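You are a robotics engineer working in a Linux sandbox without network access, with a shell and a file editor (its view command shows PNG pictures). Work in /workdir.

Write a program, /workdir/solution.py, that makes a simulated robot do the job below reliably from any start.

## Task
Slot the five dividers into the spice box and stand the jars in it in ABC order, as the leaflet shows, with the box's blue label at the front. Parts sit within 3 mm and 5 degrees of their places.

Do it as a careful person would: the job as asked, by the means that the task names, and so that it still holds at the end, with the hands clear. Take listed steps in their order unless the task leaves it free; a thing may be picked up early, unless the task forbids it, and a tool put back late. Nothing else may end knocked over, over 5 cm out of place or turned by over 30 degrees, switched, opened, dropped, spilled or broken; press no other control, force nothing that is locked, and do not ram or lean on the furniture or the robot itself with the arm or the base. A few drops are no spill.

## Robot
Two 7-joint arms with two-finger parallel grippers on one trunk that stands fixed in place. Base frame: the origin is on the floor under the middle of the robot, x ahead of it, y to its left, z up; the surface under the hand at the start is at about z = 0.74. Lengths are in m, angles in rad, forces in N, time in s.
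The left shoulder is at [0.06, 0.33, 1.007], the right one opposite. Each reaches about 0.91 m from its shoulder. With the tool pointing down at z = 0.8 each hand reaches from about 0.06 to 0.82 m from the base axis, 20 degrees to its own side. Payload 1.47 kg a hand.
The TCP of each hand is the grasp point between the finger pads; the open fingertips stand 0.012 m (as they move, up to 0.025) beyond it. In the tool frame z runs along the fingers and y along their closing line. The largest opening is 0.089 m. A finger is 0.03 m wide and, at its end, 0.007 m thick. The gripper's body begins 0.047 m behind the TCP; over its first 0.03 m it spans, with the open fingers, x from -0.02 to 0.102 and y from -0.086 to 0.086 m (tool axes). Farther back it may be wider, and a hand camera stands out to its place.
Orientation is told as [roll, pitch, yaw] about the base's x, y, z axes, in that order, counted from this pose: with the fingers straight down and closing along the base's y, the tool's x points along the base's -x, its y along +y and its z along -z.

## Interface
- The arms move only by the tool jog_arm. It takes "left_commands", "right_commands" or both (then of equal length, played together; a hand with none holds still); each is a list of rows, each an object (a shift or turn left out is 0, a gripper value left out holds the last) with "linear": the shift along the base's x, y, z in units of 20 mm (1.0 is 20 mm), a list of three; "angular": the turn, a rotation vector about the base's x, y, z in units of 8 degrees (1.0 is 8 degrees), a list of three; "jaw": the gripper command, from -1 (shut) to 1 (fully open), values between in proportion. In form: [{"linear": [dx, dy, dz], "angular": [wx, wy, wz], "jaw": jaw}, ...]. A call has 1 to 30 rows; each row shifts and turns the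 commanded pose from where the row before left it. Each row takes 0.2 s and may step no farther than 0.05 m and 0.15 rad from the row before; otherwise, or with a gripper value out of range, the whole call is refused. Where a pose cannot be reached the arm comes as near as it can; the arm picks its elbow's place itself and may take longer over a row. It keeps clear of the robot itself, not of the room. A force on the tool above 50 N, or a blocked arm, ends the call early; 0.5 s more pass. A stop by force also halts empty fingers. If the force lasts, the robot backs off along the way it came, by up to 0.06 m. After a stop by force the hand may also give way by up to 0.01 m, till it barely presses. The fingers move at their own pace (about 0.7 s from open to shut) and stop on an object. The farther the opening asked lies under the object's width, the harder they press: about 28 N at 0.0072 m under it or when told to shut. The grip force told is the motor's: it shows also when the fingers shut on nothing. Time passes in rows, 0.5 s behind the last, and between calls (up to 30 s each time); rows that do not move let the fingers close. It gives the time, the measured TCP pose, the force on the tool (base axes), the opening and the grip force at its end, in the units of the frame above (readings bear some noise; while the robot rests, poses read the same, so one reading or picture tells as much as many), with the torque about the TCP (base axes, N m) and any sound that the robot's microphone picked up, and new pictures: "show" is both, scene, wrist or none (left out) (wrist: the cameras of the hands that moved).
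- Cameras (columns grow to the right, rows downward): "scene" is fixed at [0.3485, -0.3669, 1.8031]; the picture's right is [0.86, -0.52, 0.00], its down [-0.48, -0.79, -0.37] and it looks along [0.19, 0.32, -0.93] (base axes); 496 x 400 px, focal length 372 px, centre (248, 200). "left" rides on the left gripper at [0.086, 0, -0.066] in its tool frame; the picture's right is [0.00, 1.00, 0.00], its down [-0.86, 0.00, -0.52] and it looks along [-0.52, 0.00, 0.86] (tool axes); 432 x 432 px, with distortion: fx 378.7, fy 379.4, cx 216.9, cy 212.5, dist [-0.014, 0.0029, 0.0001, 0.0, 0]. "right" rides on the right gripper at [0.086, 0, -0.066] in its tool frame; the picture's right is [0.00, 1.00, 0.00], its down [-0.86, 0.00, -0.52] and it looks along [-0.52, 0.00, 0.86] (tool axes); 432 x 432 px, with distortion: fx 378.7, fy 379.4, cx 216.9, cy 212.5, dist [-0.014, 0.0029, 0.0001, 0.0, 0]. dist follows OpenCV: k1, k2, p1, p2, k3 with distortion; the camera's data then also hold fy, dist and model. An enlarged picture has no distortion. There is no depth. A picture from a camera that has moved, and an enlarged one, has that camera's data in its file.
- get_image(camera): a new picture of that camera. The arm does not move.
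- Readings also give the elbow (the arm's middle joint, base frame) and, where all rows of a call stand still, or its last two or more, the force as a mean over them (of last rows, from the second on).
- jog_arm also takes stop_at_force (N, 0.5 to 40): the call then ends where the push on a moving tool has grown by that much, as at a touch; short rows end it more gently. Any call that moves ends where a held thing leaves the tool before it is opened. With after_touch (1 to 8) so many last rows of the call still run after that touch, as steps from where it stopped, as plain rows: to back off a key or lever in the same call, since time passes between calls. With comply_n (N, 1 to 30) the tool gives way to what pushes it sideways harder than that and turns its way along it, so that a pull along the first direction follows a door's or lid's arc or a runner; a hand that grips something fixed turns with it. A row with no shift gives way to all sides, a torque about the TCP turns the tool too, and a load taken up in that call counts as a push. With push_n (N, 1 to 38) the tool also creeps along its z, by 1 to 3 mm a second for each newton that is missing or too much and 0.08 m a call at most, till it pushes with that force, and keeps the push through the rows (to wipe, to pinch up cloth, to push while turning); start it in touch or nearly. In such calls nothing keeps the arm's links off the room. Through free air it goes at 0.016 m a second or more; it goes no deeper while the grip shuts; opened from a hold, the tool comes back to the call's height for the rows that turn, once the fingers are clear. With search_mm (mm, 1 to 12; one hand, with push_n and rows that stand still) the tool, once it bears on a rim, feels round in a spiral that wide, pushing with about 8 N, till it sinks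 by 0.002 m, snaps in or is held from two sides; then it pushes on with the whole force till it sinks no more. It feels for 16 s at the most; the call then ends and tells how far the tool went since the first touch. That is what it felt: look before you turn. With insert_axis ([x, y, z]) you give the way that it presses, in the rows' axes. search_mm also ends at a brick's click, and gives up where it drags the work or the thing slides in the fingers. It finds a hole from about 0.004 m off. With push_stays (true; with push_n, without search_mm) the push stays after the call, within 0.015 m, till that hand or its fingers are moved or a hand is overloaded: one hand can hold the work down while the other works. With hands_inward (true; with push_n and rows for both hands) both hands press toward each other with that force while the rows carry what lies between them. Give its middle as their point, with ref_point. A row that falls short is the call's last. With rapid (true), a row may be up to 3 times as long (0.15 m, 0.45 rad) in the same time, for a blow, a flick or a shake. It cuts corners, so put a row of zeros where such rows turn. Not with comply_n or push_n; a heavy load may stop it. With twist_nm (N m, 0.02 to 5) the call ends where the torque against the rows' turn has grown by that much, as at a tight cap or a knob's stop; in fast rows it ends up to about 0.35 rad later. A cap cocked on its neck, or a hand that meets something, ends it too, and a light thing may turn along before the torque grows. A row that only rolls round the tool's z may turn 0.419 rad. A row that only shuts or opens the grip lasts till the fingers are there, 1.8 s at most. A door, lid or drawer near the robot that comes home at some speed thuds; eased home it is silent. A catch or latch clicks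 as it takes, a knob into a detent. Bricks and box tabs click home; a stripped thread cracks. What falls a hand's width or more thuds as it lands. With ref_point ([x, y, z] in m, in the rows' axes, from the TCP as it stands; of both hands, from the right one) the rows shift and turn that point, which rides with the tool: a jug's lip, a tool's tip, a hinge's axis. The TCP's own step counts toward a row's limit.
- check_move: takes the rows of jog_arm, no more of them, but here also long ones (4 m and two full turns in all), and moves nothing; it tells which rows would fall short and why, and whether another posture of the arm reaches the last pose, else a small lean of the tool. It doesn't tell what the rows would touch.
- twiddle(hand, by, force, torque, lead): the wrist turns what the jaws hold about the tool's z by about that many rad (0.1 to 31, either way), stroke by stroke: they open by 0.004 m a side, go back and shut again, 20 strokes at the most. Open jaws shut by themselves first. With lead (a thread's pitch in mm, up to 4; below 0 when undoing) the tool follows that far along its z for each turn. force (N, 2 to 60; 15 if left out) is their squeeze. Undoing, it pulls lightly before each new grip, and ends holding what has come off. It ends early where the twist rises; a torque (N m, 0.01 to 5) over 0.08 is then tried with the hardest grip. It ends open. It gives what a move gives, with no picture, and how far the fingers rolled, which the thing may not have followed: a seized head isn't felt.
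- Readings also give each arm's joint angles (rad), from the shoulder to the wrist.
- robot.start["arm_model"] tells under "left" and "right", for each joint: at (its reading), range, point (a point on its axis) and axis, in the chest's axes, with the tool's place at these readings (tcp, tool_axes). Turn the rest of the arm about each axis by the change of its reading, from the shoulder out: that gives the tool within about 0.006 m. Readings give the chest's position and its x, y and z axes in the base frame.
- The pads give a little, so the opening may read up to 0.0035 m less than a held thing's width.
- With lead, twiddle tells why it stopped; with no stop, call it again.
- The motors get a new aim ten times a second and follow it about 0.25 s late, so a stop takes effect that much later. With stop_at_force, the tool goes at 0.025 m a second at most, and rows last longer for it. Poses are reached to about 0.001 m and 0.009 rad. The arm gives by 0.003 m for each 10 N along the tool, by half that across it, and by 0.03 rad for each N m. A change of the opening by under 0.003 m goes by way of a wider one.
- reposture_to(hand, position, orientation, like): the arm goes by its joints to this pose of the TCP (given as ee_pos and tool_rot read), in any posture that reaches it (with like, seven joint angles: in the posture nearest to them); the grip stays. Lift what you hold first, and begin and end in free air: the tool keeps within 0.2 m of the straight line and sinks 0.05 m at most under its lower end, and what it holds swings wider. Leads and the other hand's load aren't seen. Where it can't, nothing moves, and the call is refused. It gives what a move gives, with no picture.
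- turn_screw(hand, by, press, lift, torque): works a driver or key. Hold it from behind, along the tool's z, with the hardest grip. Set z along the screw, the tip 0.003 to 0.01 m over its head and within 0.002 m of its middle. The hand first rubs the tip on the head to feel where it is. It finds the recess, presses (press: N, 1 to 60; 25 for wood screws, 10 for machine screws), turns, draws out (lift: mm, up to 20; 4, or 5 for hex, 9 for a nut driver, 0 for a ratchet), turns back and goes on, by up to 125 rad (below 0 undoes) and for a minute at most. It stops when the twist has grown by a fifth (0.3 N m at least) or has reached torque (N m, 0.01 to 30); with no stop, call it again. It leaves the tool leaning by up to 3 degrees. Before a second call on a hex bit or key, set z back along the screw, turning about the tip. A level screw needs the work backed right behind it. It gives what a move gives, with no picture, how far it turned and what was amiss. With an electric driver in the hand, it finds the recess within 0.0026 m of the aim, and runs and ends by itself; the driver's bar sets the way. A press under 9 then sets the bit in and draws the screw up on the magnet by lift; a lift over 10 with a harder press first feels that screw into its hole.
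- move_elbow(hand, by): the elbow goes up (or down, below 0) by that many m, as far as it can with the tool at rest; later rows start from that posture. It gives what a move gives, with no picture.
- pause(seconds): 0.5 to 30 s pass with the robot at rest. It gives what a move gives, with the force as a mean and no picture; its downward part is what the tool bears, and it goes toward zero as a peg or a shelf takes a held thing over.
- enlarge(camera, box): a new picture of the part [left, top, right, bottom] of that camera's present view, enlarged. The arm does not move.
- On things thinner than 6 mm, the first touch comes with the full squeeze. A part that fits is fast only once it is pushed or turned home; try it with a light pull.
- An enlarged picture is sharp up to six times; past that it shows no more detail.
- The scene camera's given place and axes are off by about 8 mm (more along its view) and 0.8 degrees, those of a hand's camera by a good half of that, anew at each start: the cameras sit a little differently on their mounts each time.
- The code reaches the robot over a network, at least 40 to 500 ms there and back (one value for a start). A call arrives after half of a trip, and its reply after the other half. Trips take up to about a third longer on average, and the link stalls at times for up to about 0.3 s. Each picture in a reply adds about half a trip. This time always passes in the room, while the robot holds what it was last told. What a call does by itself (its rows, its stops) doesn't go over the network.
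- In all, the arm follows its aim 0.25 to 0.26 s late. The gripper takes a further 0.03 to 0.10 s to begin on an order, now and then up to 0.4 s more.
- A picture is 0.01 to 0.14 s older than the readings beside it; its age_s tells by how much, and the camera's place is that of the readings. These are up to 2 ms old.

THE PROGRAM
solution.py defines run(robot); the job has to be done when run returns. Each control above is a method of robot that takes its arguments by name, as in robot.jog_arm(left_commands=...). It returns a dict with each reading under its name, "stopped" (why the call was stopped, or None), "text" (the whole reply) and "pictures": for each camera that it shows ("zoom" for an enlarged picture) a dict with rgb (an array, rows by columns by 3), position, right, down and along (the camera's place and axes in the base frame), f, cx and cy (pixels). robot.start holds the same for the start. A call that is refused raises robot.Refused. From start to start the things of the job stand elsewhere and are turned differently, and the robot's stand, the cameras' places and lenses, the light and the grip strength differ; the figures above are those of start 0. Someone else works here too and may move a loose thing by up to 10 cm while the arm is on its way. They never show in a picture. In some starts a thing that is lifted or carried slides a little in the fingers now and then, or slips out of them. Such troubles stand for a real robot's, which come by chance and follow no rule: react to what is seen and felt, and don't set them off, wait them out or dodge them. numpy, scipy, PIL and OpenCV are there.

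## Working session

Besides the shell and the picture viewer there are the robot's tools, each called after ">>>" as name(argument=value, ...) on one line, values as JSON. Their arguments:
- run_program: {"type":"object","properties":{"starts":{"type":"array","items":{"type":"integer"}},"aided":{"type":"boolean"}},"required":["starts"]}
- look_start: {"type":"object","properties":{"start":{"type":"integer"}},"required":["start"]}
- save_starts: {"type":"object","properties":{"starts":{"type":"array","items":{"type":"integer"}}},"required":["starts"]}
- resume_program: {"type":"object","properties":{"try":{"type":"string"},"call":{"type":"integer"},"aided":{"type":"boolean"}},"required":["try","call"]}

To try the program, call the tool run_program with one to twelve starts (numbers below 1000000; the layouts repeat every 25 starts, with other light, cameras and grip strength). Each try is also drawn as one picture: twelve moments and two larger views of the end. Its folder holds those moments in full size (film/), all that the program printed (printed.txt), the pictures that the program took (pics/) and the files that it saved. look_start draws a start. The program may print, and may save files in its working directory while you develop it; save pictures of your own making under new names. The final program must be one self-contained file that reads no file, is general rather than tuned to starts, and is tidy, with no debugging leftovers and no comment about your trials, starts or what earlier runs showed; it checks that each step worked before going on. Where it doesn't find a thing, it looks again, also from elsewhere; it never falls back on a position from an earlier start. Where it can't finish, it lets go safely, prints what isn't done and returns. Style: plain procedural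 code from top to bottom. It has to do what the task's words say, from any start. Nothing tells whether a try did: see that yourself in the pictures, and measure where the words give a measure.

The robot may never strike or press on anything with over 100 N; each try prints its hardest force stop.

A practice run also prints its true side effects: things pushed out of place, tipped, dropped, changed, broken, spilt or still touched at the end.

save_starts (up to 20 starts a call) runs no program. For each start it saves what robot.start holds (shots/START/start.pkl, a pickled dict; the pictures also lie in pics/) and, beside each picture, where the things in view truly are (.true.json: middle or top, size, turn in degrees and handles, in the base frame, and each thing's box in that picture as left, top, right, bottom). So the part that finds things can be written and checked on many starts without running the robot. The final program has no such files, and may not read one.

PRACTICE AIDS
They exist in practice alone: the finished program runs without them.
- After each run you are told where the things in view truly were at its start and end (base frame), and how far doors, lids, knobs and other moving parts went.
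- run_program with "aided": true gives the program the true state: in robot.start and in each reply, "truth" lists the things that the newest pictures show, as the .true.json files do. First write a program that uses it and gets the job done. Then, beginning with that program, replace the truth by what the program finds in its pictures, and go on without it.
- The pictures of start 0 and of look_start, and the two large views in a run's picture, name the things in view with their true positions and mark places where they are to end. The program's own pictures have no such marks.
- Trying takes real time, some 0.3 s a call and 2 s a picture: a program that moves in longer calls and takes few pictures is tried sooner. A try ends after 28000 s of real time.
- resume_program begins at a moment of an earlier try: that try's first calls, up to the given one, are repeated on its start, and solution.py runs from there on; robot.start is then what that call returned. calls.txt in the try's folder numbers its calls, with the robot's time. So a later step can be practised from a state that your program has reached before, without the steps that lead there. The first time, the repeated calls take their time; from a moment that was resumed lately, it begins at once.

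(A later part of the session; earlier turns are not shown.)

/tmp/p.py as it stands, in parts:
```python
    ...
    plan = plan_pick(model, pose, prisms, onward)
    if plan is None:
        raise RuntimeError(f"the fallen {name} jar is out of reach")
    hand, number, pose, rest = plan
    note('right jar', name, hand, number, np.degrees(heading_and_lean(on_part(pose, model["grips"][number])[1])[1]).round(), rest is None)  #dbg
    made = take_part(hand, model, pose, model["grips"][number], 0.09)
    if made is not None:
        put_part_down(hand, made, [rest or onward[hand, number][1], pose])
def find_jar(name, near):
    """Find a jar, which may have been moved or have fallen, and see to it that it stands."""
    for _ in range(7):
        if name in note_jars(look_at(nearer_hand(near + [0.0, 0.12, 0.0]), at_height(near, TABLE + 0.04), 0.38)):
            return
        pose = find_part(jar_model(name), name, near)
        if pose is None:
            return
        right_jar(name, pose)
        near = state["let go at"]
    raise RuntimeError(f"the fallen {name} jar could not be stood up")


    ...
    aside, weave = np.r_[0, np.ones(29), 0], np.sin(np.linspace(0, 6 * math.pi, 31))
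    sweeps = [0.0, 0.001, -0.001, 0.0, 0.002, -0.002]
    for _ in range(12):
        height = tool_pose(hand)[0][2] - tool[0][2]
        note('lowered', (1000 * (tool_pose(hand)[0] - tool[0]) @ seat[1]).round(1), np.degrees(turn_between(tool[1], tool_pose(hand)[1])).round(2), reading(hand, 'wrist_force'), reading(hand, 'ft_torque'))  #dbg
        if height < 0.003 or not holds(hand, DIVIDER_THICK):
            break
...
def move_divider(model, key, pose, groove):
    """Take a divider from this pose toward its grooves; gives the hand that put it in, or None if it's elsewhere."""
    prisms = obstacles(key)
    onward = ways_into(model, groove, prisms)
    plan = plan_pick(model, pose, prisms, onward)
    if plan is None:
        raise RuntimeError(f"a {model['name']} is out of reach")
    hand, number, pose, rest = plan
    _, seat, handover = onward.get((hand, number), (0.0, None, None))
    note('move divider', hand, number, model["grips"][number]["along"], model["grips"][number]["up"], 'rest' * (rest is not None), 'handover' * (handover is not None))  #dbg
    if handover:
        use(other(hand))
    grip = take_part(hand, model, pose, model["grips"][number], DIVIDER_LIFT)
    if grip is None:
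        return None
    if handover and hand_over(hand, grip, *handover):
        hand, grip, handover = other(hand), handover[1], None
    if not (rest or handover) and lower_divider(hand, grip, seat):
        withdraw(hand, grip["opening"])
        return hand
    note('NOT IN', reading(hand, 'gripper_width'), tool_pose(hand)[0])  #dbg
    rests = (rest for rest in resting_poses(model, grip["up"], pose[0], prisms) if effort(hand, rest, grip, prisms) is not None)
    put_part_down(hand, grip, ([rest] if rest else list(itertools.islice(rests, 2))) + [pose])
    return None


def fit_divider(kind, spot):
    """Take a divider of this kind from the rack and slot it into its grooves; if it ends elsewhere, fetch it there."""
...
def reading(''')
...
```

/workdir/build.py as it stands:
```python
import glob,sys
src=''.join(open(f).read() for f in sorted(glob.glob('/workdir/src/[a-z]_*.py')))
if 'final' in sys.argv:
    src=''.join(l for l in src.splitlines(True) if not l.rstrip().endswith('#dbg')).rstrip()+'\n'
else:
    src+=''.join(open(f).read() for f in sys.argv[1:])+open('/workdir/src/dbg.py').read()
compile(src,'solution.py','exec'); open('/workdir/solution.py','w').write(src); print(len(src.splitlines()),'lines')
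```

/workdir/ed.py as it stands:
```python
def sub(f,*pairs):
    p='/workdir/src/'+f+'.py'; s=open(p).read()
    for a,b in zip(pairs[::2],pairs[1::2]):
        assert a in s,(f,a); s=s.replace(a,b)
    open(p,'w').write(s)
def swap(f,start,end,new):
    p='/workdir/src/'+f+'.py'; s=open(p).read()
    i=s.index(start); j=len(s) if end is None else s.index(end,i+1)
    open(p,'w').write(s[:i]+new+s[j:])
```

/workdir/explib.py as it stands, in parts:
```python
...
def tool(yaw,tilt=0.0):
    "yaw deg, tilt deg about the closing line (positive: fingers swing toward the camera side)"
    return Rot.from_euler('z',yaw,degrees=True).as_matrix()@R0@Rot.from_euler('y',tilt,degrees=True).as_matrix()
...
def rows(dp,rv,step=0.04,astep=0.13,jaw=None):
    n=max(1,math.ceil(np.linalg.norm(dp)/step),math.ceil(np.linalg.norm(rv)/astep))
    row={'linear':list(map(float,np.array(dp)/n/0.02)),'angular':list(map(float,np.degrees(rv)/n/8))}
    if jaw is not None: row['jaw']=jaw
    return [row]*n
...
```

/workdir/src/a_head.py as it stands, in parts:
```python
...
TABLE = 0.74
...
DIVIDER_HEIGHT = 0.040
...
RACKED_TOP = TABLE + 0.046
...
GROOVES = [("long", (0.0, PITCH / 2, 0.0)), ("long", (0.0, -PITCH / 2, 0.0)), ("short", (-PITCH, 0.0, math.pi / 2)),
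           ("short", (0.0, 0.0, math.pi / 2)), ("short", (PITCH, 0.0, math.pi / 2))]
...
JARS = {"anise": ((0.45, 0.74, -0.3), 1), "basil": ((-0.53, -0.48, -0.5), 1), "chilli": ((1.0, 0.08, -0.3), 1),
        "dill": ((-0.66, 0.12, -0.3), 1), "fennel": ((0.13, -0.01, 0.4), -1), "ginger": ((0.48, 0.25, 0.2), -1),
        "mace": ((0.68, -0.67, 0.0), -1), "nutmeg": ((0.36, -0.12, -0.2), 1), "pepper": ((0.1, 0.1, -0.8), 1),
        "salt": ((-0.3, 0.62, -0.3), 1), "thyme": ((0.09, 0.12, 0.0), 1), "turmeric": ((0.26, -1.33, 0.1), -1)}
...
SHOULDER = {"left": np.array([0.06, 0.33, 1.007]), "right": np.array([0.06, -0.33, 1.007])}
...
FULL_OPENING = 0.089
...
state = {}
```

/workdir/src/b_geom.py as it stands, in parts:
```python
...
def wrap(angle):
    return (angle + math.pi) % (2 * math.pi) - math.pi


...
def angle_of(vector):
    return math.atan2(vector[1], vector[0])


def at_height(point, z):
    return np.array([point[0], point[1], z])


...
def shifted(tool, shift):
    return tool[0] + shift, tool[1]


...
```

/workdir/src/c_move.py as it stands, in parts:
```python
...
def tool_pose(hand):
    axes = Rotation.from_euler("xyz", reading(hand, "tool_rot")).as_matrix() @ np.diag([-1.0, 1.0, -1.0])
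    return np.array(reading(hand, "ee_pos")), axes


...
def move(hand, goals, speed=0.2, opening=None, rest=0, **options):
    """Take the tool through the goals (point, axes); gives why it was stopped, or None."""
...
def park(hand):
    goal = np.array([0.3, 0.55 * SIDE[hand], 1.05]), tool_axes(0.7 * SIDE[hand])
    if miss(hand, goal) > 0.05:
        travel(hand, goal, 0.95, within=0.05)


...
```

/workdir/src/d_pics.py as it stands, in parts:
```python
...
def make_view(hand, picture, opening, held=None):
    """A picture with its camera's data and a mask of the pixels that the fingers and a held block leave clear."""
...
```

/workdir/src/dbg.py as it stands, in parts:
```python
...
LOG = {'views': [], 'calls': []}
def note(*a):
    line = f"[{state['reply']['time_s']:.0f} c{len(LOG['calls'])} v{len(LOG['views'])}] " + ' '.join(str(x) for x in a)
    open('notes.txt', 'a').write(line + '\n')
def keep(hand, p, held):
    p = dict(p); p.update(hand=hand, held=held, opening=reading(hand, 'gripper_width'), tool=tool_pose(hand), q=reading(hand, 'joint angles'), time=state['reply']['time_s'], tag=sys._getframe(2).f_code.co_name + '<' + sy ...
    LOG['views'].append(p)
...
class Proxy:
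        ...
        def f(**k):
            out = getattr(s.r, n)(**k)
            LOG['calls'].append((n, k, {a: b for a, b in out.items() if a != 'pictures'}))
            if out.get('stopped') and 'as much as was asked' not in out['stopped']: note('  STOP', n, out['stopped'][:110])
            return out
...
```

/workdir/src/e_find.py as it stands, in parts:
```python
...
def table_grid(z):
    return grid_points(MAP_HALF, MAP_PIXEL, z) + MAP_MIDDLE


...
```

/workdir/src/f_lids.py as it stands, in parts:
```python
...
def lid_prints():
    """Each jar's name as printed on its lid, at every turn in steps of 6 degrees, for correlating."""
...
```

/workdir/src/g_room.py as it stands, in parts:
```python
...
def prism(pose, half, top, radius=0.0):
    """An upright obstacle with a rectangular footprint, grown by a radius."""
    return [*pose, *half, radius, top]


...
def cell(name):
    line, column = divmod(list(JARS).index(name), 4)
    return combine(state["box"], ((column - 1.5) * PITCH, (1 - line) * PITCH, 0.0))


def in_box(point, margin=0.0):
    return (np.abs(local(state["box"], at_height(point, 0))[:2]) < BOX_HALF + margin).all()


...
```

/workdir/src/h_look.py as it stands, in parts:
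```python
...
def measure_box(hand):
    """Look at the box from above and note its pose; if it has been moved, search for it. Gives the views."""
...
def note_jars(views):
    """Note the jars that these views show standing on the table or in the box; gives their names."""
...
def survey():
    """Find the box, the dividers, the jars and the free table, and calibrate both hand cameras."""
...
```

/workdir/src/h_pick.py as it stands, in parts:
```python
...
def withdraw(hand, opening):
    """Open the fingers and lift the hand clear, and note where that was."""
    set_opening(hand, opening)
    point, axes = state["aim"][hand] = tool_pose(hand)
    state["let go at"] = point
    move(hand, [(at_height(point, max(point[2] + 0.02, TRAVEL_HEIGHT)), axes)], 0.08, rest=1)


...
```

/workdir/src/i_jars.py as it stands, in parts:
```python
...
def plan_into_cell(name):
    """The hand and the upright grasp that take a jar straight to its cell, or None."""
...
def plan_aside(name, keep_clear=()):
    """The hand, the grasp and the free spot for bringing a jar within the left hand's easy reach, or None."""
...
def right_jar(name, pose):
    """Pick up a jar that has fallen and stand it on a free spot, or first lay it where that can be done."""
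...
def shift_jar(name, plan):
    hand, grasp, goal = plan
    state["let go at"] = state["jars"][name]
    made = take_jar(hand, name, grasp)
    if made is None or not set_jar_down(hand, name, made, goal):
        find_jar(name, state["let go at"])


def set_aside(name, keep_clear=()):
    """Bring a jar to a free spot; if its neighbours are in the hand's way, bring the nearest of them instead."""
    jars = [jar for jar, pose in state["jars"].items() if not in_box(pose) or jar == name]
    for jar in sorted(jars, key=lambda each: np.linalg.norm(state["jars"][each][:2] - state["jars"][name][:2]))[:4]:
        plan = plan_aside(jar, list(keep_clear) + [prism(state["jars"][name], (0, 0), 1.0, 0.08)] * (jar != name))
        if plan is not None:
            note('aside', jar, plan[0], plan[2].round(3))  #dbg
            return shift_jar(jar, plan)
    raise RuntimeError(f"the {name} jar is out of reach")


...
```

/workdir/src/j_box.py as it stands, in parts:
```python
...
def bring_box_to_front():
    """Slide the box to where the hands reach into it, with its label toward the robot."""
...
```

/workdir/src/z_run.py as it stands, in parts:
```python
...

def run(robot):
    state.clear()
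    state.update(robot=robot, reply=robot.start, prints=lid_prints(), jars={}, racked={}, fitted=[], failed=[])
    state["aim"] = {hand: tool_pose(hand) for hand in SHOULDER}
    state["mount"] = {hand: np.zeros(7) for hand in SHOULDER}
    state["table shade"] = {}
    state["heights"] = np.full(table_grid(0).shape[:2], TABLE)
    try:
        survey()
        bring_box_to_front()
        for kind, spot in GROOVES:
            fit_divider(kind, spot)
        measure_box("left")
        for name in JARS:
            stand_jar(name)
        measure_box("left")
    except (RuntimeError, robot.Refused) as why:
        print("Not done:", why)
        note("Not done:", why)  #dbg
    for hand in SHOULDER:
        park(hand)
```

View /workdir/v/a.png

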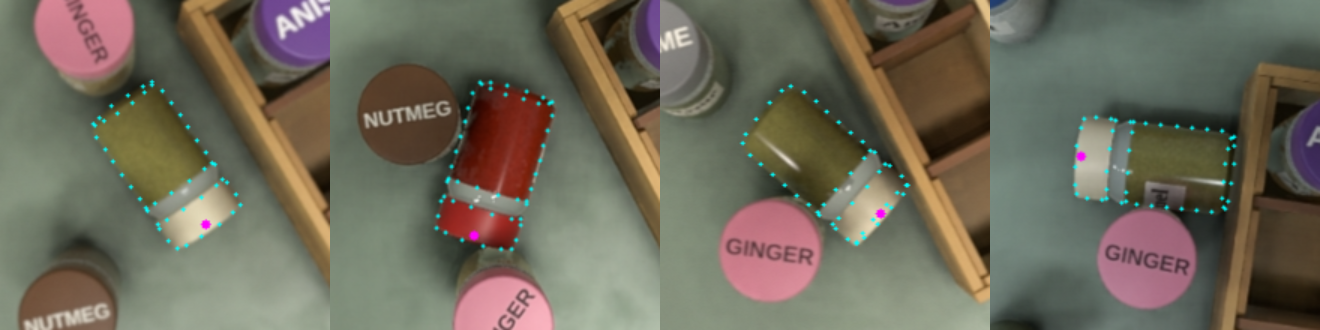

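```bash
cd /workdir && PYTHONPATH=/workdir python - <<'E'
from ed import *
sub('i_jars','''    if plan is None:
        raise RuntimeError(f"the fallen {name} jar is out of reach")
    hand, number, pose, rest = plan
''','''    if plan is None:
        make_room(name, pose[0], [prism(pose[0] * [1, 1, 0], (0, 0), 1.0, 0.08)])
        state["let go at"] = pose[0]
        return
    hand, number, pose, rest = plan
''','''        if pose is None:
            return
        right_jar(name, pose)
''','''        if pose is None:
            return
        state["jars"].pop(name, None)
        right_jar(name, pose)
''')
swap('i_jars','def set_aside(',None,'''def make_room(key, spot, keep_clear):
    """Bring the nearest of the jars that stand around a part to a free spot outside these prisms."""
    distances = {name: np.linalg.norm(pose[:2] - spot[:2]) + 0.05 * in_box(pose) for name, pose in state["jars"].items()}
    for name in sorted(distances, key=distances.get)[:5]:
        plan = plan_aside(name, keep_clear) if name != key and distances[name] < 0.2 else None
        if plan is not None:
            note('make room', name, plan[0], plan[2].round(3))  #dbg
            return shift_jar(name, plan)
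    raise RuntimeError(f"a part at {spot[:2].round(2)} is out of reach")


def set_aside(name, keep_clear=()):
    """Bring a jar to a free spot; if its neighbours are in the hand's way, bring one of them instead."""
    pose, plan = state["jars"][name], plan_aside(name, keep_clear)
    note('aside', name, plan and (plan[0], plan[2].round(3)))  #dbg
    if plan is None:
        make_room(name, pose, list(keep_clear) + [prism(pose, (0, 0), 1.0, 0.08)])
    else:
        shift_jar(name, plan)


def in_place(name, within):
    error = state["jars"].get(name, np.full(3, 9.0)) - cell(name)
    return np.linalg.norm(error[:2]) < within and abs(wrap(error[2])) < 28 * within


def stand_jar(name):
    """Stand a jar in its cell, with its label to the front."""
    for attempt in range(12):
        if name not in state["jars"]:
            find_jar(name, np.array([0.6, 0.25, 0.0]))
        if in_place(name, 0.0018 if attempt < 5 else 0.0025):
            return
        if attempt > 1:
            note_jars(measure_box("left"))
        in_cell = [jar for jar, pose in state["jars"].items() if np.linalg.norm((pose - cell(name))[:2]) < 0.03]
        in_way = next((jar for jar in in_cell if jar != name), None)
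        plan = None if in_way else plan_into_cell(name)
        if plan is None:
            set_aside(in_way or name)
        else:
            shift_jar(name, plan)
    raise RuntimeError(f"the {name} jar could not be stood in its cell")


def stand_jars():
    """Stand the jars in the box in ABC order, then look at all of them and put right what has shifted."""
    waiting = list(JARS)
    measure_box("left")
    for _ in range(4):
        for name in waiting:
            stand_jar(name)
        for name in sorted(set(JARS) - note_jars(measure_box("left"))):
            find_jar(name, state["jars"][name])
        waiting = [name for name in JARS if not in_place(name, 0.0025)]
        note('final', waiting, max(round(1000 * np.linalg.norm((state["jars"][n] - cell(n))[:2]), 1) for n in JARS))  #dbg
        if not waiting:
            return
    raise RuntimeError("some jars do not stay in their places")


''')
sub('k_div','''    sweeps = [0.0, 0.001, -0.001, 0.0, 0.002, -0.002]
    for _ in range(12):
        height = tool_pose(hand)[0][2] - tool[0][2]
''','''    sweeps, height = [0.0, 0.001, -0.001, 0.0, 0.002, -0.002], DIVIDER_HEIGHT
    for _ in range(12):
        before, height = height, tool_pose(hand)[0][2] - tool[0][2]
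''','if height < 0.003 or not holds','if height < (0.003 if before - height > 0.0005 else 0.012) or not holds',
'''        raise RuntimeError(f"a {model['name']} is out of reach")
''','''        make_room(key, pose[0], [prism(np.r_[pose[0][:2], angle_of(pose[1][:, 0])], (model["half"][0], 0), 1.0, 0.06)])
        state["let go at"] = pose[0]
        return None
''')
swap('z_run','def run(',None,'''def give_up(why):
    """Say what is left to do, and set down what the hands may still hold."""
    jars = [name for name in JARS if state.get("box") is None or not in_place(name, 0.0025)]
    print(f"Not done, as {why}. Dividers left: {len(GROOVES) - len(state['fitted'])}. Jars left: {jars}.")
    note("Not done:", why)  #dbg
    for hand in SHOULDER:
        if reading(hand, "grip_force") > 5 and reading(hand, "gripper_width") > 0.002:
            point, axes = state["aim"][hand] = tool_pose(hand)
            move(hand, [(at_height(point, TABLE), axes)], 0.025, stop_at_force=2.0)
            withdraw(hand, min(reading(hand, "gripper_width") + 0.012, FULL_OPENING))


def run(robot):
    state.clear()
    state.update(robot=robot, reply=robot.start, prints=lid_prints(), jars={}, racked={}, fitted=[], failed=[])
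    state["aim"] = {hand: tool_pose(hand) for hand in SHOULDER}
    state["mount"] = {hand: np.zeros(7) for hand in SHOULDER}
    state["table shade"] = {}
    state["heights"] = np.full(table_grid(0).shape[:2], TABLE)
    try:
        survey()
        bring_box_to_front()
        for kind, spot in GROOVES:
            fit_divider(kind, spot)
        stand_jars()
    except (RuntimeError, ValueError, robot.Refused) as why:
        give_up(why)
    for hand in SHOULDER:
        park(hand)
''')
E
cat > x4.py <<'E'

# practice only: deliberate drops, and truth beside the notes
import sys as _sys
RNG=[None]; TRUTH={}; DROPS={'divider':0,'jar':0}
P_DIV=globals().get('P_DIV',0.4); P_JAR=globals().get('P_JAR',0.3)
def look(hand,held=None):
    r=state["robot"].get_image(camera=hand); picture=r["pictures"][hand]; t=r.get('truth',[])
    if isinstance(t,dict): t=t.get('things',[])
    TRUTH['now']=t
    view = make_view(hand, picture, reading(hand, "gripper_width"), held)
    keep(hand, picture, held); LOG['views'][-1]['truth']=t
    return view
_locate=locate
def locate(views,model,prisms):
    pose,score=_locate(views,model,prisms)
    T=[t for v in LOG['views'][-3:] for t in v.get('truth',[]) if t['name'].startswith(model['name'])]
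    if T:
        t=min(T,key=lambda t:np.linalg.norm(np.array(t['centre'])-pose[0])); note('  TRUE',t['centre'],t['tilt'],t['yaw'],'err',(1000*(pose[0]-t['centre'])).round(1))
    return pose,score
_jog=jog; ARMED={}
def jog(hand,rows,**options):
    if RNG[0] is None and 'rack' in state: RNG[0]=np.random.default_rng(int(abs(state['rack'][0])*1e5)+SEED)
    stack=[]; f=_sys._getframe(1)
    while f: stack.append(f.f_code.co_name); f=f.f_back
    w=reading(hand,'gripper_width')
    if rows and rows[0].get('jaw')==-1 and len(rows)==1:
        out=_jog(hand,rows,**options); w=reading(hand,'gripper_width'); ARMED.pop(hand,None)
        first='take_jar' in stack or ('take_part' in stack and 'move_divider' in stack and abs(tool_pose(hand)[0][2]-RACKED_TOP-0.004)<0.003 and w<0.006)
        if first and w>0.002 and RNG[0].random()<(P_DIV if w<0.006 else P_JAR): ARMED[hand]=RNG[0].choice([0,1,1]),RNG[0].uniform(0.3,1.0)
        return out
    if hand in ARMED and reading(hand,'grip_force')>5 and len(rows)>3 and not options:
        n,u=ARMED[hand]
        if n>0: ARMED[hand]=n-1,u
        else:
            del ARMED[hand]; k=min(max(int(len(rows)*u)-1,3),30); part=[dict(r) for r in rows[:k]]
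            part[k-3]['jaw']=2*(w+0.005)/FULL_OPENING-1
            _jog(hand,part); _jog(hand,[{'jaw':-1}]); state['aim'][hand]=tool_pose(hand)
            note('DROP',hand,round(w,4),tool_pose(hand)[0].round(3),reading(hand,'gripper_width'))
            state['reply']=dict(state['reply'],stopped='the held thing left the tool'); return state['reply']['stopped']
    return _jog(hand,rows,**options)
E
echo "SEED=0" > p.py; python build.py p.py x4.py
```

```text
1882 lines
```

>>> run_program(starts=[402,403], aided=true)

```text
start 402: the program ran to its end; ended at 1828 s after 713 calls; force stops 0; side effects: none; picture: runs/027_start402/film.png
truly, at the start (base frame, m): spice box middle [0.691, -0.124, 0.766], turned -84.0 degrees; long divider middle [0.685, -0.44, 0.766], turned -113.0 degrees; long divider middle [0.611, -0.409, 0.766], turned -113.0 degrees; short divider middle [0.574, -0.393, 0.766], turned -113.0 degrees; short divider middle [0.648, -0.425, 0.766], turned -113.0 degrees; short divider middle [0.721, -0.456, 0.766], turned -113.0 degrees; anise jar middle [0.682, 0.242, 0.779], turned -91.0 degrees; basil jar middle [0.803, 0.158, 0.779], turned -99.0 degrees; chilli jar middle [0.61, 0.326, 0.779], turned 47.0 degrees; dill jar middle [0.684, 0.073, 0.779], turned -103.0 degrees; fennel jar middle [0.843, 0.223, 0.779], turned -90.0 degrees; ginger jar middle [0.534, 0.086, 0.779], turned -84.0 degrees; mace jar middle [0.756, 0.315, 0.779], turned -111.0 degrees; nutmeg jar middle [0.614, 0.234, 0.779], turned -122.0 degrees; pepper jar middle [0.791, 0.083, 0.779], turned -134.0 degrees; salt jar middle [0.608, 0.082, 0.779], turned -96.0 degrees
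truly, at the end (base frame, m): spice box middle [0.456, -0.079, 0.766], turned -90.0 degrees; long divider middle [0.427, -0.079, 0.772], turned -90.0 degrees; long divider middle [0.485, -0.079, 0.772], turned -90.0 degrees; short divider middle [0.456, -0.021, 0.772], turned -180.0 degrees; short divider middle [0.456, -0.079, 0.772], turned -180.0 degrees; short divider middle [0.456, -0.136, 0.772], turned 180.0 degrees; anise jar middle [0.513, 0.009, 0.791], turned -90.0 degrees; basil jar middle [0.515, -0.049, 0.791], turned -91.0 degrees; chilli jar middle [0.514, -0.107, 0.791], turned -90.0 degrees; dill jar middle [0.515, -0.165, 0.791], turned -90.0 degrees; fennel jar middle [0.455, 0.009, 0.791], turned -91.0 degrees; ginger jar middle [0.456, -0.05, 0.791], turned -90.0 degrees; mace jar middle [0.455, -0.107, 0.791], turned -89.0 degrees; nutmeg jar middle [0.54, 0.14, 0.779], turned 99.0 degrees; pepper jar middle [0.791, 0.083, 0.779], turned -134.0 degrees; salt jar middle [0.608, 0.082, 0.779], turned -97.0 degrees
Not done, as the fallen nutmeg jar could not be stood up. Dividers left: 0. Jars left: ['nutmeg', 'pepper', 'salt', 'thyme', 'turmeric'].

start 403: the program ran to its end; ended at 1922 s after 827 calls; force stops 0; side effects: none; picture: runs/027_start403/film.png
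truly, at the start (base frame, m): spice box middle [0.574, -0.117, 0.766], turned -97.0 degrees; long divider middle [0.694, -0.405, 0.766], turned -102.0 degrees; long divider middle [0.615, -0.389, 0.766], turned -102.0 degrees; short divider middle [0.576, -0.381, 0.766], turned -102.0 degrees; short divider middle [0.654, -0.397, 0.766], turned -102.0 degrees; short divider middle [0.733, -0.413, 0.766], turned -102.0 degrees; anise jar middle [0.645, 0.241, 0.779], turned -79.0 degrees; basil jar middle [0.73, 0.144, 0.779], turned -118.0 degrees; chilli jar middle [0.431, 0.227, 0.779], turned -76.0 degrees; dill jar middle [0.632, 0.072, 0.779], turned -75.0 degrees; fennel jar middle [0.849, 0.226, 0.779], turned -98.0 degrees; ginger jar middle [0.52, 0.082, 0.779], turned -116.0 degrees; mace jar middle [0.558, 0.328, 0.779], turned -80.0 degrees; nutmeg jar middle [0.568, 0.225, 0.779], turned -120.0 degrees; pepper jar middle [0.768, 0.025, 0.779], turned -102.0 degrees; salt jar middle [0.635, 0.151, 0.779], turned -114.0 degrees
truly, at the end (base frame, m): spice box middle [0.454, -0.081, 0.766], turned -91.0 degrees; long divider middle [0.425, -0.08, 0.772], turned -91.0 degrees; long divider middle [0.483, -0.081, 0.772], turned -91.0 degrees; short divider middle [0.455, -0.022, 0.772], turned 179.0 degrees; short divider middle [0.454, -0.08, 0.772], turned -2.0 degrees; short divider middle [0.453, -0.139, 0.772], turned 179.0 degrees; anise jar middle [0.514, 0.004, 0.791], turned -92.0 degrees; basil jar middle [0.514, -0.051, 0.791], turned -91.0 degrees; chilli jar middle [0.512, -0.112, 0.791], turned -91.0 degrees; dill jar middle [0.51, -0.169, 0.791], turned -91.0 degrees; fennel jar middle [0.457, 0.007, 0.791], turned -91.0 degrees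; ginger jar middle [0.456, -0.052, 0.791], turned -92.0 degrees; mace jar middle [0.453, -0.109, 0.791], turned -90.0 degrees; nutmeg jar middle [0.453, -0.168, 0.791], turned -91.0 degrees; pepper jar middle [0.398, 0.009, 0.791], turned -90.0 degrees; salt jar middle [0.396, -0.05, 0.791], turned -92.0 degrees
```

```bash
cd /workdir; grep -v -E "settle|straighten|lowered|\] box |\] set " runs/027_start402/notes.txt | cut -c1-200 | tail -n +8
```

```text
[100 c36 v15] jars {'dill': [0.683, 0.073, -1.804], 'salt': [0.607, 0.083, -1.679], 'ginger': [0.534, 0.086, -1.465], 'thyme': [0.561, 0.162, -1.637], 'nutmeg': [0.614, 0.233, -2.12], 'pepper': [0.791
[100 c36 v15] slide [ 0.691 -0.124 -1.458] [ 0.455 -0.08  -1.571] 22 right [-0.    -0.09   0.795] []
[110 c38 v16]   hover None 0.56 -0.5
[134 c49 v19] divider 1 [ 0.6108 -0.408  -1.9772] [-0.3 -0.   0.9]
[134 c49 v19] move divider right 0 0.0 2  
[138 c51 v20]   hover long divider 0.4 -0.1
[147 c56 v20] gripped 0.0047 [-0.  -0.2  0.5] [0.2, -0.4, -0.8] [0.0, -0.02, 0.0]
[155 c60 v21] DROP right 0.0047 [ 0.547 -0.244  0.88 ] 0.0002
[155 c60 v21] NOT IN 0.0002 [ 0.5474 -0.2445  0.8803]
[158 c61 v21] put down [ 0.4  0.7 90.5] 0.0002
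[184 c73 v25]   TRUE [0.574, -0.313, 0.76] 0 -107.0 err [-0.9 -0.5  0.8]
[184 c73 v25] located long divider [ 0.48 -0.4   0.  ] 0.78 (array([ 0.573, -0.313,  0.761]), array([ 0.  , -0.01, -1.  ]))
[207 c79 v28]   TRUE [0.574, -0.313, 0.76] 0 -107.0 err [-0.6  0.1  0.9]
[207 c79 v28] located long divider [ 0.57 -0.31  0.76] 0.87 (array([ 0.573, -0.313,  0.761]), array([ 0.  ,  0.01, -1.  ]))
[207 c79 v28] move divider right 74 0.11850000000000001 2 rest 
[222 c81 v29]   hover long divider 0.53 0.1
[230 c85 v29] gripped 0.0051 [ 0.4  0.1 -0.6] [-0.2, -0.1, -0.2] [-0.02, 0.01, 0.02]
[234 c87 v30] NOT IN 0.0051 [ 0.6086 -0.1996  0.8704]
[246 c92 v30] put down [-0.6  0.2  0.7] 0.0051
[267 c102 v34]   TRUE [0.54, -0.28, 0.76] 0 -150.0 err [-0.3  0.1  0.3]
[267 c102 v34] located long divider [ 0.64 -0.22  0.  ] 0.69 (array([ 0.54, -0.28,  0.76]), array([-0.,  0.,  1.]))
[290 c108 v37]   TRUE [0.54, -0.28, 0.76] 0 -150.0 err [-0.4  0.5  1.8]
[290 c108 v37] located long divider [ 0.54 -0.28  0.76] 0.82 (array([ 0.54 , -0.28 ,  0.762]), array([ 0., -0.,  1.]))
[290 c108 v37] move divider right 0 0.0 2  
[307 c112 v38]   hover long divider 0.49 0.3
[312 c114 v38] gripped 0.0047 [-0.  -0.5 -0. ] [0.1, 0.0, 0.1] [0.02, -0.01, 0.0]
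[360 c130 v40] pressed [-0.7 -1.1]
[369 c134 v42] divider 3 [ 0.6841 -0.4401 -1.9775] [-0.4 -0.4  0.7]
[369 c134 v42] move divider right 0 0.0 2  
[372 c136 v43]   hover long divider 0.41 0.1
[379 c139 v43] gripped 0.0046 [-0.1 -0.2 -0.5] [0.1, -0.1, -0.7] [0.0, -0.03, 0.0]
[386 c143 v44] DROP right 0.0046 [ 0.614 -0.343  0.881] 0.0002
[386 c143 v44] NOT IN 0.0002 [ 0.614  -0.3427  0.8809]
[391 c144 v44] put down [ 1.8 -0.7 90.4] 0.0002
[418 c156 v48]   TRUE [0.664, -0.41, 0.78] 0 -111.0 err [ 0.1  1.  -0.5]
[418 c156 v48] located long divider [ 0.56 -0.56  0.  ] 0.49 (array([ 0.664, -0.409,  0.78 ]), array([ 0.14, -0.04, -0.99]))
[441 c162 v51]   TRUE [0.664, -0.41, 0.78] 0 -111.0 err [-1.  -1.3  0.4]
[441 c162 v51] located long divider [ 0.66 -0.41  0.78] 0.75 (array([ 0.663, -0.411,  0.78 ]), array([-0.  , -0.01, -1.  ]))
[441 c162 v51] move divider right 74 0.11850000000000001 2 rest 
[456 c164 v52]   hover long divider 0.4 0.3
[463 c167 v52] gripped 0.0053 [ 0.4 -0.4  0. ] [0.8, -0.1, -0.2] [0.04, 0.0, -0.01]
[466 c169 v53] NOT IN 0.0051 [ 0.7058 -0.3012  0.8893]
[479 c174 v53] put down [ 0.1 -0.4  0.4] 0.0051
[498 c184 v57]   TRUE [0.581, -0.261, 0.76] 0 -180.0 err [0.1 0.6 1.2]
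[498 c184 v57] located long divider [ 0.7  -0.26  0.  ] 0.66 (array([ 0.581, -0.26 ,  0.761]), array([-0.,  0.,  1.]))
[520 c190 v60]   TRUE [0.581, -0.261, 0.76] 0 -180.0 err [0.1 0.5 0.8]
[520 c190 v60] located long divider [ 0.58 -0.26  0.76] 0.8 (array([ 0.581, -0.26 ,  0.761]), array([ 0.  , -0.01,  1.  ]))
[520 c190 v60] move divider right 0 0.0 2  
[533 c192 v61]   hover long divider 0.51 -0.1
[540 c195 v61] gripped 0.005 [-0.3  0.2 -0.5] [-0.3, 0.2, -0.1] [0.01, 0.01, 0.03]
[577 c211 v63] pressed [-0.9 -0.8]
[585 c215 v65] divider 0 [ 0.5739 -0.3925 -1.977 ] [-0.4 -0.4  1.1]
[585 c215 v65] move divider right 0 0.0 2  
[589 c217 v66]   hover short divider 0.43 0.2
[596 c220 v66] gripped 0.0047 [0.1 0.1 0. ] [-0.6, -0.6, -0.2] [0.03, 0.02, -0.02]
[629 c233 v68] pressed [-0.8 -0.9]
[637 c237 v70] divider 2 [ 0.6476 -0.424  -1.9774] [-0.2 -0.2  0.8]
[637 c237 v70] move divider right 0 0.0 2  
[647 c241 v71]   hover short divider 0.42 0.5
[653 c243 v71] gripped 0.0046 [-0.5 -0.5 -0.1] [0.6, -0.2, 0.0] [-0.01, 0.01, 0.01]
[695 c259 v73] pressed [-1.  -0.5]
[703 c263 v75] divider 4 [ 0.7208 -0.4557 -1.9766] [-0.5 -0.2  1.5]
[703 c263 v75] move divider right 0 0.0 2  
[707 c265 v76]   hover short divider 0.42 0.0
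[713 c268 v76] gripped 0.0048 [-0.2 -0.1 -0.1] [0.4, 0.3, -0.3] [-0.01, 0.01, -0.03]
[756 c284 v78] pressed [-0.7 -0.6]
[770 c289 v80] take anise left [ 0.682  0.243 -1.584] -16.0 0.0 {'anise': 0.92} [ 0.7 -0.8 -1.7]
[778 c293 v80] DROP left 0.0425 [0.683 0.242 0.843] 0.0
[778 c293 v80] LOST anise 0.0 [ 0.0009182  -0.00007204  0.0277    ]
[788 c299 v82] take anise left [ 0.681  0.241 -1.586] -16.0 0.0 {'anise': 0.91} [ 0.5 -0.3 -4.2]
[800 c304 v82] DROP left 0.042 [0.581 0.102 0.914] 0.0002
[800 c304 v82] LOST in carry anise 0.0002 [0.5808 0.1016 0.9136]
[814 c312 v85] take anise left [ 0.627  0.167 -1.686] -22.0 0.0 {'anise': 0.92} [ 0.5 -0.2 -2. ]
[836 c323 v87] stood anise True [-0.4 -0.7] -0.4
[836 c323 v87] aside basil ('left', array([ 0.68 ,  0.18 , -1.714]))
[841 c325 v88] take basil left [ 0.803  0.158 -1.714] -23.0 15.0 {} False
[844 c327 v89] aside basil ('left', array([ 0.68 ,  0.18 , -1.667]))
[847 c329 v90] take basil left [ 0.744  0.131 -1.667] -21.0 15.0 {'pepper': 0.91, 'basil': 0.93} [ 1.  -0.   1.3]
[875 c344 v92] stood basil True [-0.1 -0.4] -0.5
[884 c348 v94] take basil left [ 0.68   0.18  -1.676] -66.0 0.0 {'basil': 0.94} [-0.2  0.1 -0.6]
[907 c359 v96] stood basil True [0.2 0.4] -0.4
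[912 c361 v97] take chilli left [0.609 0.325 0.819] 47.0 0.0 {'chilli': 0.93} [ 0.9  0.6 -0.6]
[939 c374 v99] stood chilli True [-0.3  0.1] -0.3
[943 c376 v100] take dill left [ 0.684  0.073 -1.803] -73.0 0.0 {'dill': 0.93} [-0.2 -0.2 -2. ]
[955 c381 v100] DROP left 0.0423 [ 0.58  -0.069  0.913] 0.0
[955 c381 v100] LOST in carry dill 0.0 [ 0.5805 -0.0689  0.9132]
[966 c387 v102] take dill left [ 0.623 -0.01  -1.837] -75.0 0.0 {'dill': 0.91, 'salt': 0.84} [ 0.4 -1.1 -5.4]
[976 c392 v102] DROP left 0.0421 [ 0.623 -0.012  0.871] 0.0
[976 c392 v102] LOST dill 0.0 [-0.00037216 -0.00051736  0.0563    ]
[990 c400 v105] take dill left [ 0.623 -0.01  -1.883] -78.0 0.0 {'dill': 0.94, 'salt': 0.85} [ 0.6 -0.2 -1.6]
[1015 c413 v107] stood dill True [-0.3  0.5] 0.1
[1015 c413 v107] aside fennel ('left', array([ 0.68 ,  0.22 , -1.066]))
[1020 c415 v108] take fennel left [ 0.843  0.223 -1.566] -15.0 30.0 {'fennel': 0.81} [ 0.5 -0.4 -1.4]
[1046 c428 v110] stood fennel True [0.  0.2] 0.3
[1056 c432 v111] take fennel left [ 0.68  0.22 -1.06] -1.0 0.0 {'fennel': 0.9, 'nutmeg': 0.92} [ 0.3  0.1 -1.8]
[1080 c444 v113] stood fennel True [ 0.1 -0.5] -0.4
[1084 c446 v114] take ginger left [ 0.534  0.086 -1.467] -39.0 0.0 {'salt': 0.9, 'ginger': 0.89} [ 0.2 -0.3 -2. ]
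[1096 c452 v114] DROP left 0.0427 [ 0.483 -0.004  0.913] 0.0
[1096 c452 v114] LOST in carry ginger 0.0 [ 0.4826 -0.0035  0.9131]
[1116 c462 v118]   TRUE [0.514, 0.14, 0.762] 90 7.0 err [-0.3 -0.4  0.4]
[1116 c462 v118] located ginger jar [ 0.48 -0.    0.  ] 0.76 (array([0.514, 0.14 , 0.762]), array([0.02, 0.95, 0.31]))
[1140 c468 v121]   TRUE [0.514, 0.14, 0.762] 90 7.0 err [-0.2 -0.6 -0.1]
[1140 c468 v121] located ginger jar [0.51 0.14 0.76] 0.86 (array([0.514, 0.139, 0.762]), array([ 0.  , -0.02, -1.  ]))
[1140 c468 v121] right jar ginger left 27 [14.  2.] False
[1154 c470 v122]   hover ginger jar 0.36 0.0
[1162 c473 v122] gripped 0.0777 [-0.   0.2 -0.3] [0.9, 0.1, -1.0] [0.02, 0.03, 0.02]
[1177 c479 v123] put down [1.1 0.1 0.8] 0.0777
[1199 c489 v127]   TRUE [0.479, 0.14, 0.762] 90 0.0 err [ 0.2  0.2 -0.2]
[1199 c489 v127] located ginger jar [0.48 0.14 0.  ] 0.89 (array([0.479, 0.14 , 0.762]), array([-0.  , -1.  , -0.01]))
[1199 c489 v127] right jar ginger left 7 [  1. -38.] True
[1211 c491 v128]   hover ginger jar 0.5 0.0
[1219 c494 v128] gripped 0.0427 [-0.4  0.2 -0.6] [0.5, 0.0, -0.6] [-0.02, -0.04, -0.01]
[1238 c501 v129] put down [1.6 0.1 0.1] 0.0427
[1254 c507 v131] take ginger left [0.481 0.14  1.886] -117.0 0.0 {'ginger': 0.88} [-0.4 -0.4  2.7]
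[1279 c518 v133] stood ginger True [0.  0.1] -0.0
[1284 c520 v134] take mace left [ 0.755  0.315 -1.943] 24.0 0.0 {'mace': 0.74} [ 0.6  0.1 -3.5]
[1312 c533 v136] stood mace True [-0.  -0.6] 0.0
[1317 c535 v137] take nutmeg left [ 0.614  0.234 -2.117] -76.0 0.0 {'nutmeg': 0.9} [-0.1 -0.5  0.4]
[1330 c540 v137] DROP left 0.0428 [ 0.519 -0.006  0.913] 0.0
[1330 c540 v137] LOST in carry nutmeg 0.0 [ 0.5192 -0.0057  0.9129]
[1351 c550 v141]   TRUE [0.592, 0.131, 0.761] 90 -57.0 err [ 0.  -0.4  0.7]
[1351 c550 v141] located nutmeg jar [ 0.52 -0.01  0.  ] 0.6 (array([0.592, 0.131, 0.762]), array([0.  , 0.89, 0.45]))
[1375 c556 v144]   TRUE [0.592, 0.131, 0.761] 90 -57.0 err [ 0.1 -0.1  1.7]
[1375 c556 v144] located nutmeg jar [0.59 0.13 0.76] 0.59 (array([0.592, 0.131, 0.763]), array([ 0.03, -0.84,  0.54]))
[1375 c556 v144] make room thyme left [ 0.5    0.24  -1.638]
[1388 c558 v145] take thyme left [ 0.562  0.161 -1.638] -19.0 0.0 {'thyme': 0.89} [ 0.3  0.4 -0.3]
[1412 c570 v147] stood thyme True [ 0.4 -0.5] -0.1
[1436 c580 v151]   TRUE [0.592, 0.131, 0.761] 90 -57.0 err [-0.   0.4  1.6]
[1436 c580 v151] located nutmeg jar [0.59 0.13 0.  ] 0.63 (array([0.592, 0.131, 0.763]), array([ 0.03,  0.19, -0.98]))
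[1436 c580 v151] right jar nutmeg left 27 [ 7. -8.] False
[1450 c582 v152]   hover nutmeg jar 0.26 0.0
[1456 c584 v152] gripped 0.0788 [-0.7 -0.   0.4] [0.0, 0.9, -0.4] [-0.02, 0.01, 0.0]
[1471 c590 v153] put down [-0.4 -0.6  2.4] 0.0788
[1493 c600 v157]   TRUE [0.539, 0.142, 0.762] 90 -60.0 err [ 0.3 -0.1  0.5]
[1493 c600 v157] located nutmeg jar [0.54 0.14 0.  ] 0.7 (array([0.539, 0.142, 0.763]), array([ 0.03,  0.99, -0.1 ]))
[1493 c600 v157] right jar nutmeg right 18 [-2.  6.] False
[1518 c605 v158]   hover nutmeg jar 0.41 -0.8
[1524 c607 v158] gripped 0.042 [ 0.3 -0.6 -0.4] [-0.8, 0.1, -0.2] [-0.02, -0.01, 0.01]
[1538 c613 v159] put down [0.2 0.5 1.7] 0.042
[1567 c624 v163]   TRUE [0.54, 0.14, 0.761] 90 -60.0 err [-0.3  0.8  0.5]
[1567 c624 v163] located nutmeg jar [0.52 0.13 0.  ] 0.71 (array([0.54 , 0.141, 0.762]), array([0.  , 0.98, 0.2 ]))
[1567 c624 v163] right jar nutmeg right 18 [-2.  3.] False
[1587 c627 v164]   hover nutmeg jar 0.42 -0.8
[1597 c632 v164] gripped 0.0427 [-0.1  0.5  0.7] [-0.7, 0.4, 0.7] [-0.01, -0.01, -0.02]
[1613 c639 v165] put down [-0.3 -0.5  0.1] 0.0427
[1641 c650 v169]   TRUE [0.54, 0.14, 0.762] 90 -60.0 err [-0.5  0.7 -0.3]
[1641 c650 v169] located nutmeg jar [0.52 0.13 0.  ] 0.71 (array([0.54 , 0.141, 0.762]), array([ 0.  ,  0.94, -0.34]))
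[1641 c650 v169] right jar nutmeg right 18 [-2.  4.] False
[1663 c653 v170]   hover nutmeg jar 0.44 -0.8
[1670 c656 v170] gripped 0.0427 [-0.1  0.2  0.9] [0.7, 0.4, 1.5] [-0.02, 0.01, 0.04]
[1683 c661 v171] put down [-0.   0.2  0.8] 0.0427
[1711 c672 v175]   TRUE [0.543, 0.137, 0.762] 90 -60.0 err [-0.5 -0.  -0.3]
[1711 c672 v175] located nutmeg jar [0.52 0.13 0.  ] 0.71 (array([0.542, 0.137, 0.762]), array([ 0.01,  0.99, -0.12]))
[1711 c672 v175] right jar nutmeg left 27 [ 4. -7.] False
[1724 c674 v176]   hover nutmeg jar 0.38 0.0
[1733 c678 v176] gripped 0.0778 [ 0.1 -0.4  0.3] [-0.2, -0.1, -0.6] [-0.02, 0.01, 0.01]
[1748 c684 v177] put down [ 0.1 -0.   0.7] 0.0778
[1770 c694 v181]   TRUE [0.539, 0.142, 0.762] 90 -60.0 err [-0.1  0.1  0.8]
[1770 c694 v181] located nutmeg jar [0.54 0.14 0.  ] 0.7 (array([0.539, 0.142, 0.763]), array([ 0.03,  0.02, -1.  ]))
[1770 c694 v181] right jar nutmeg left 6 [-31. -19.] True
[1785 c696 v182]   hover nutmeg jar 0.35 0.0
[1795 c701 v182] gripped 0.0426 [ 0.2 -0.1 -0.2] [-0.6, 0.2, -0.4] [0.0, -0.01, 0.01]
[1816 c709 v183] put down [0.9 0.5 0.9] 0.0426
[1819 c711 v183] Not done: the fallen nutmeg jar could not be stood up
[1828 c713 v183] real time 1166
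```

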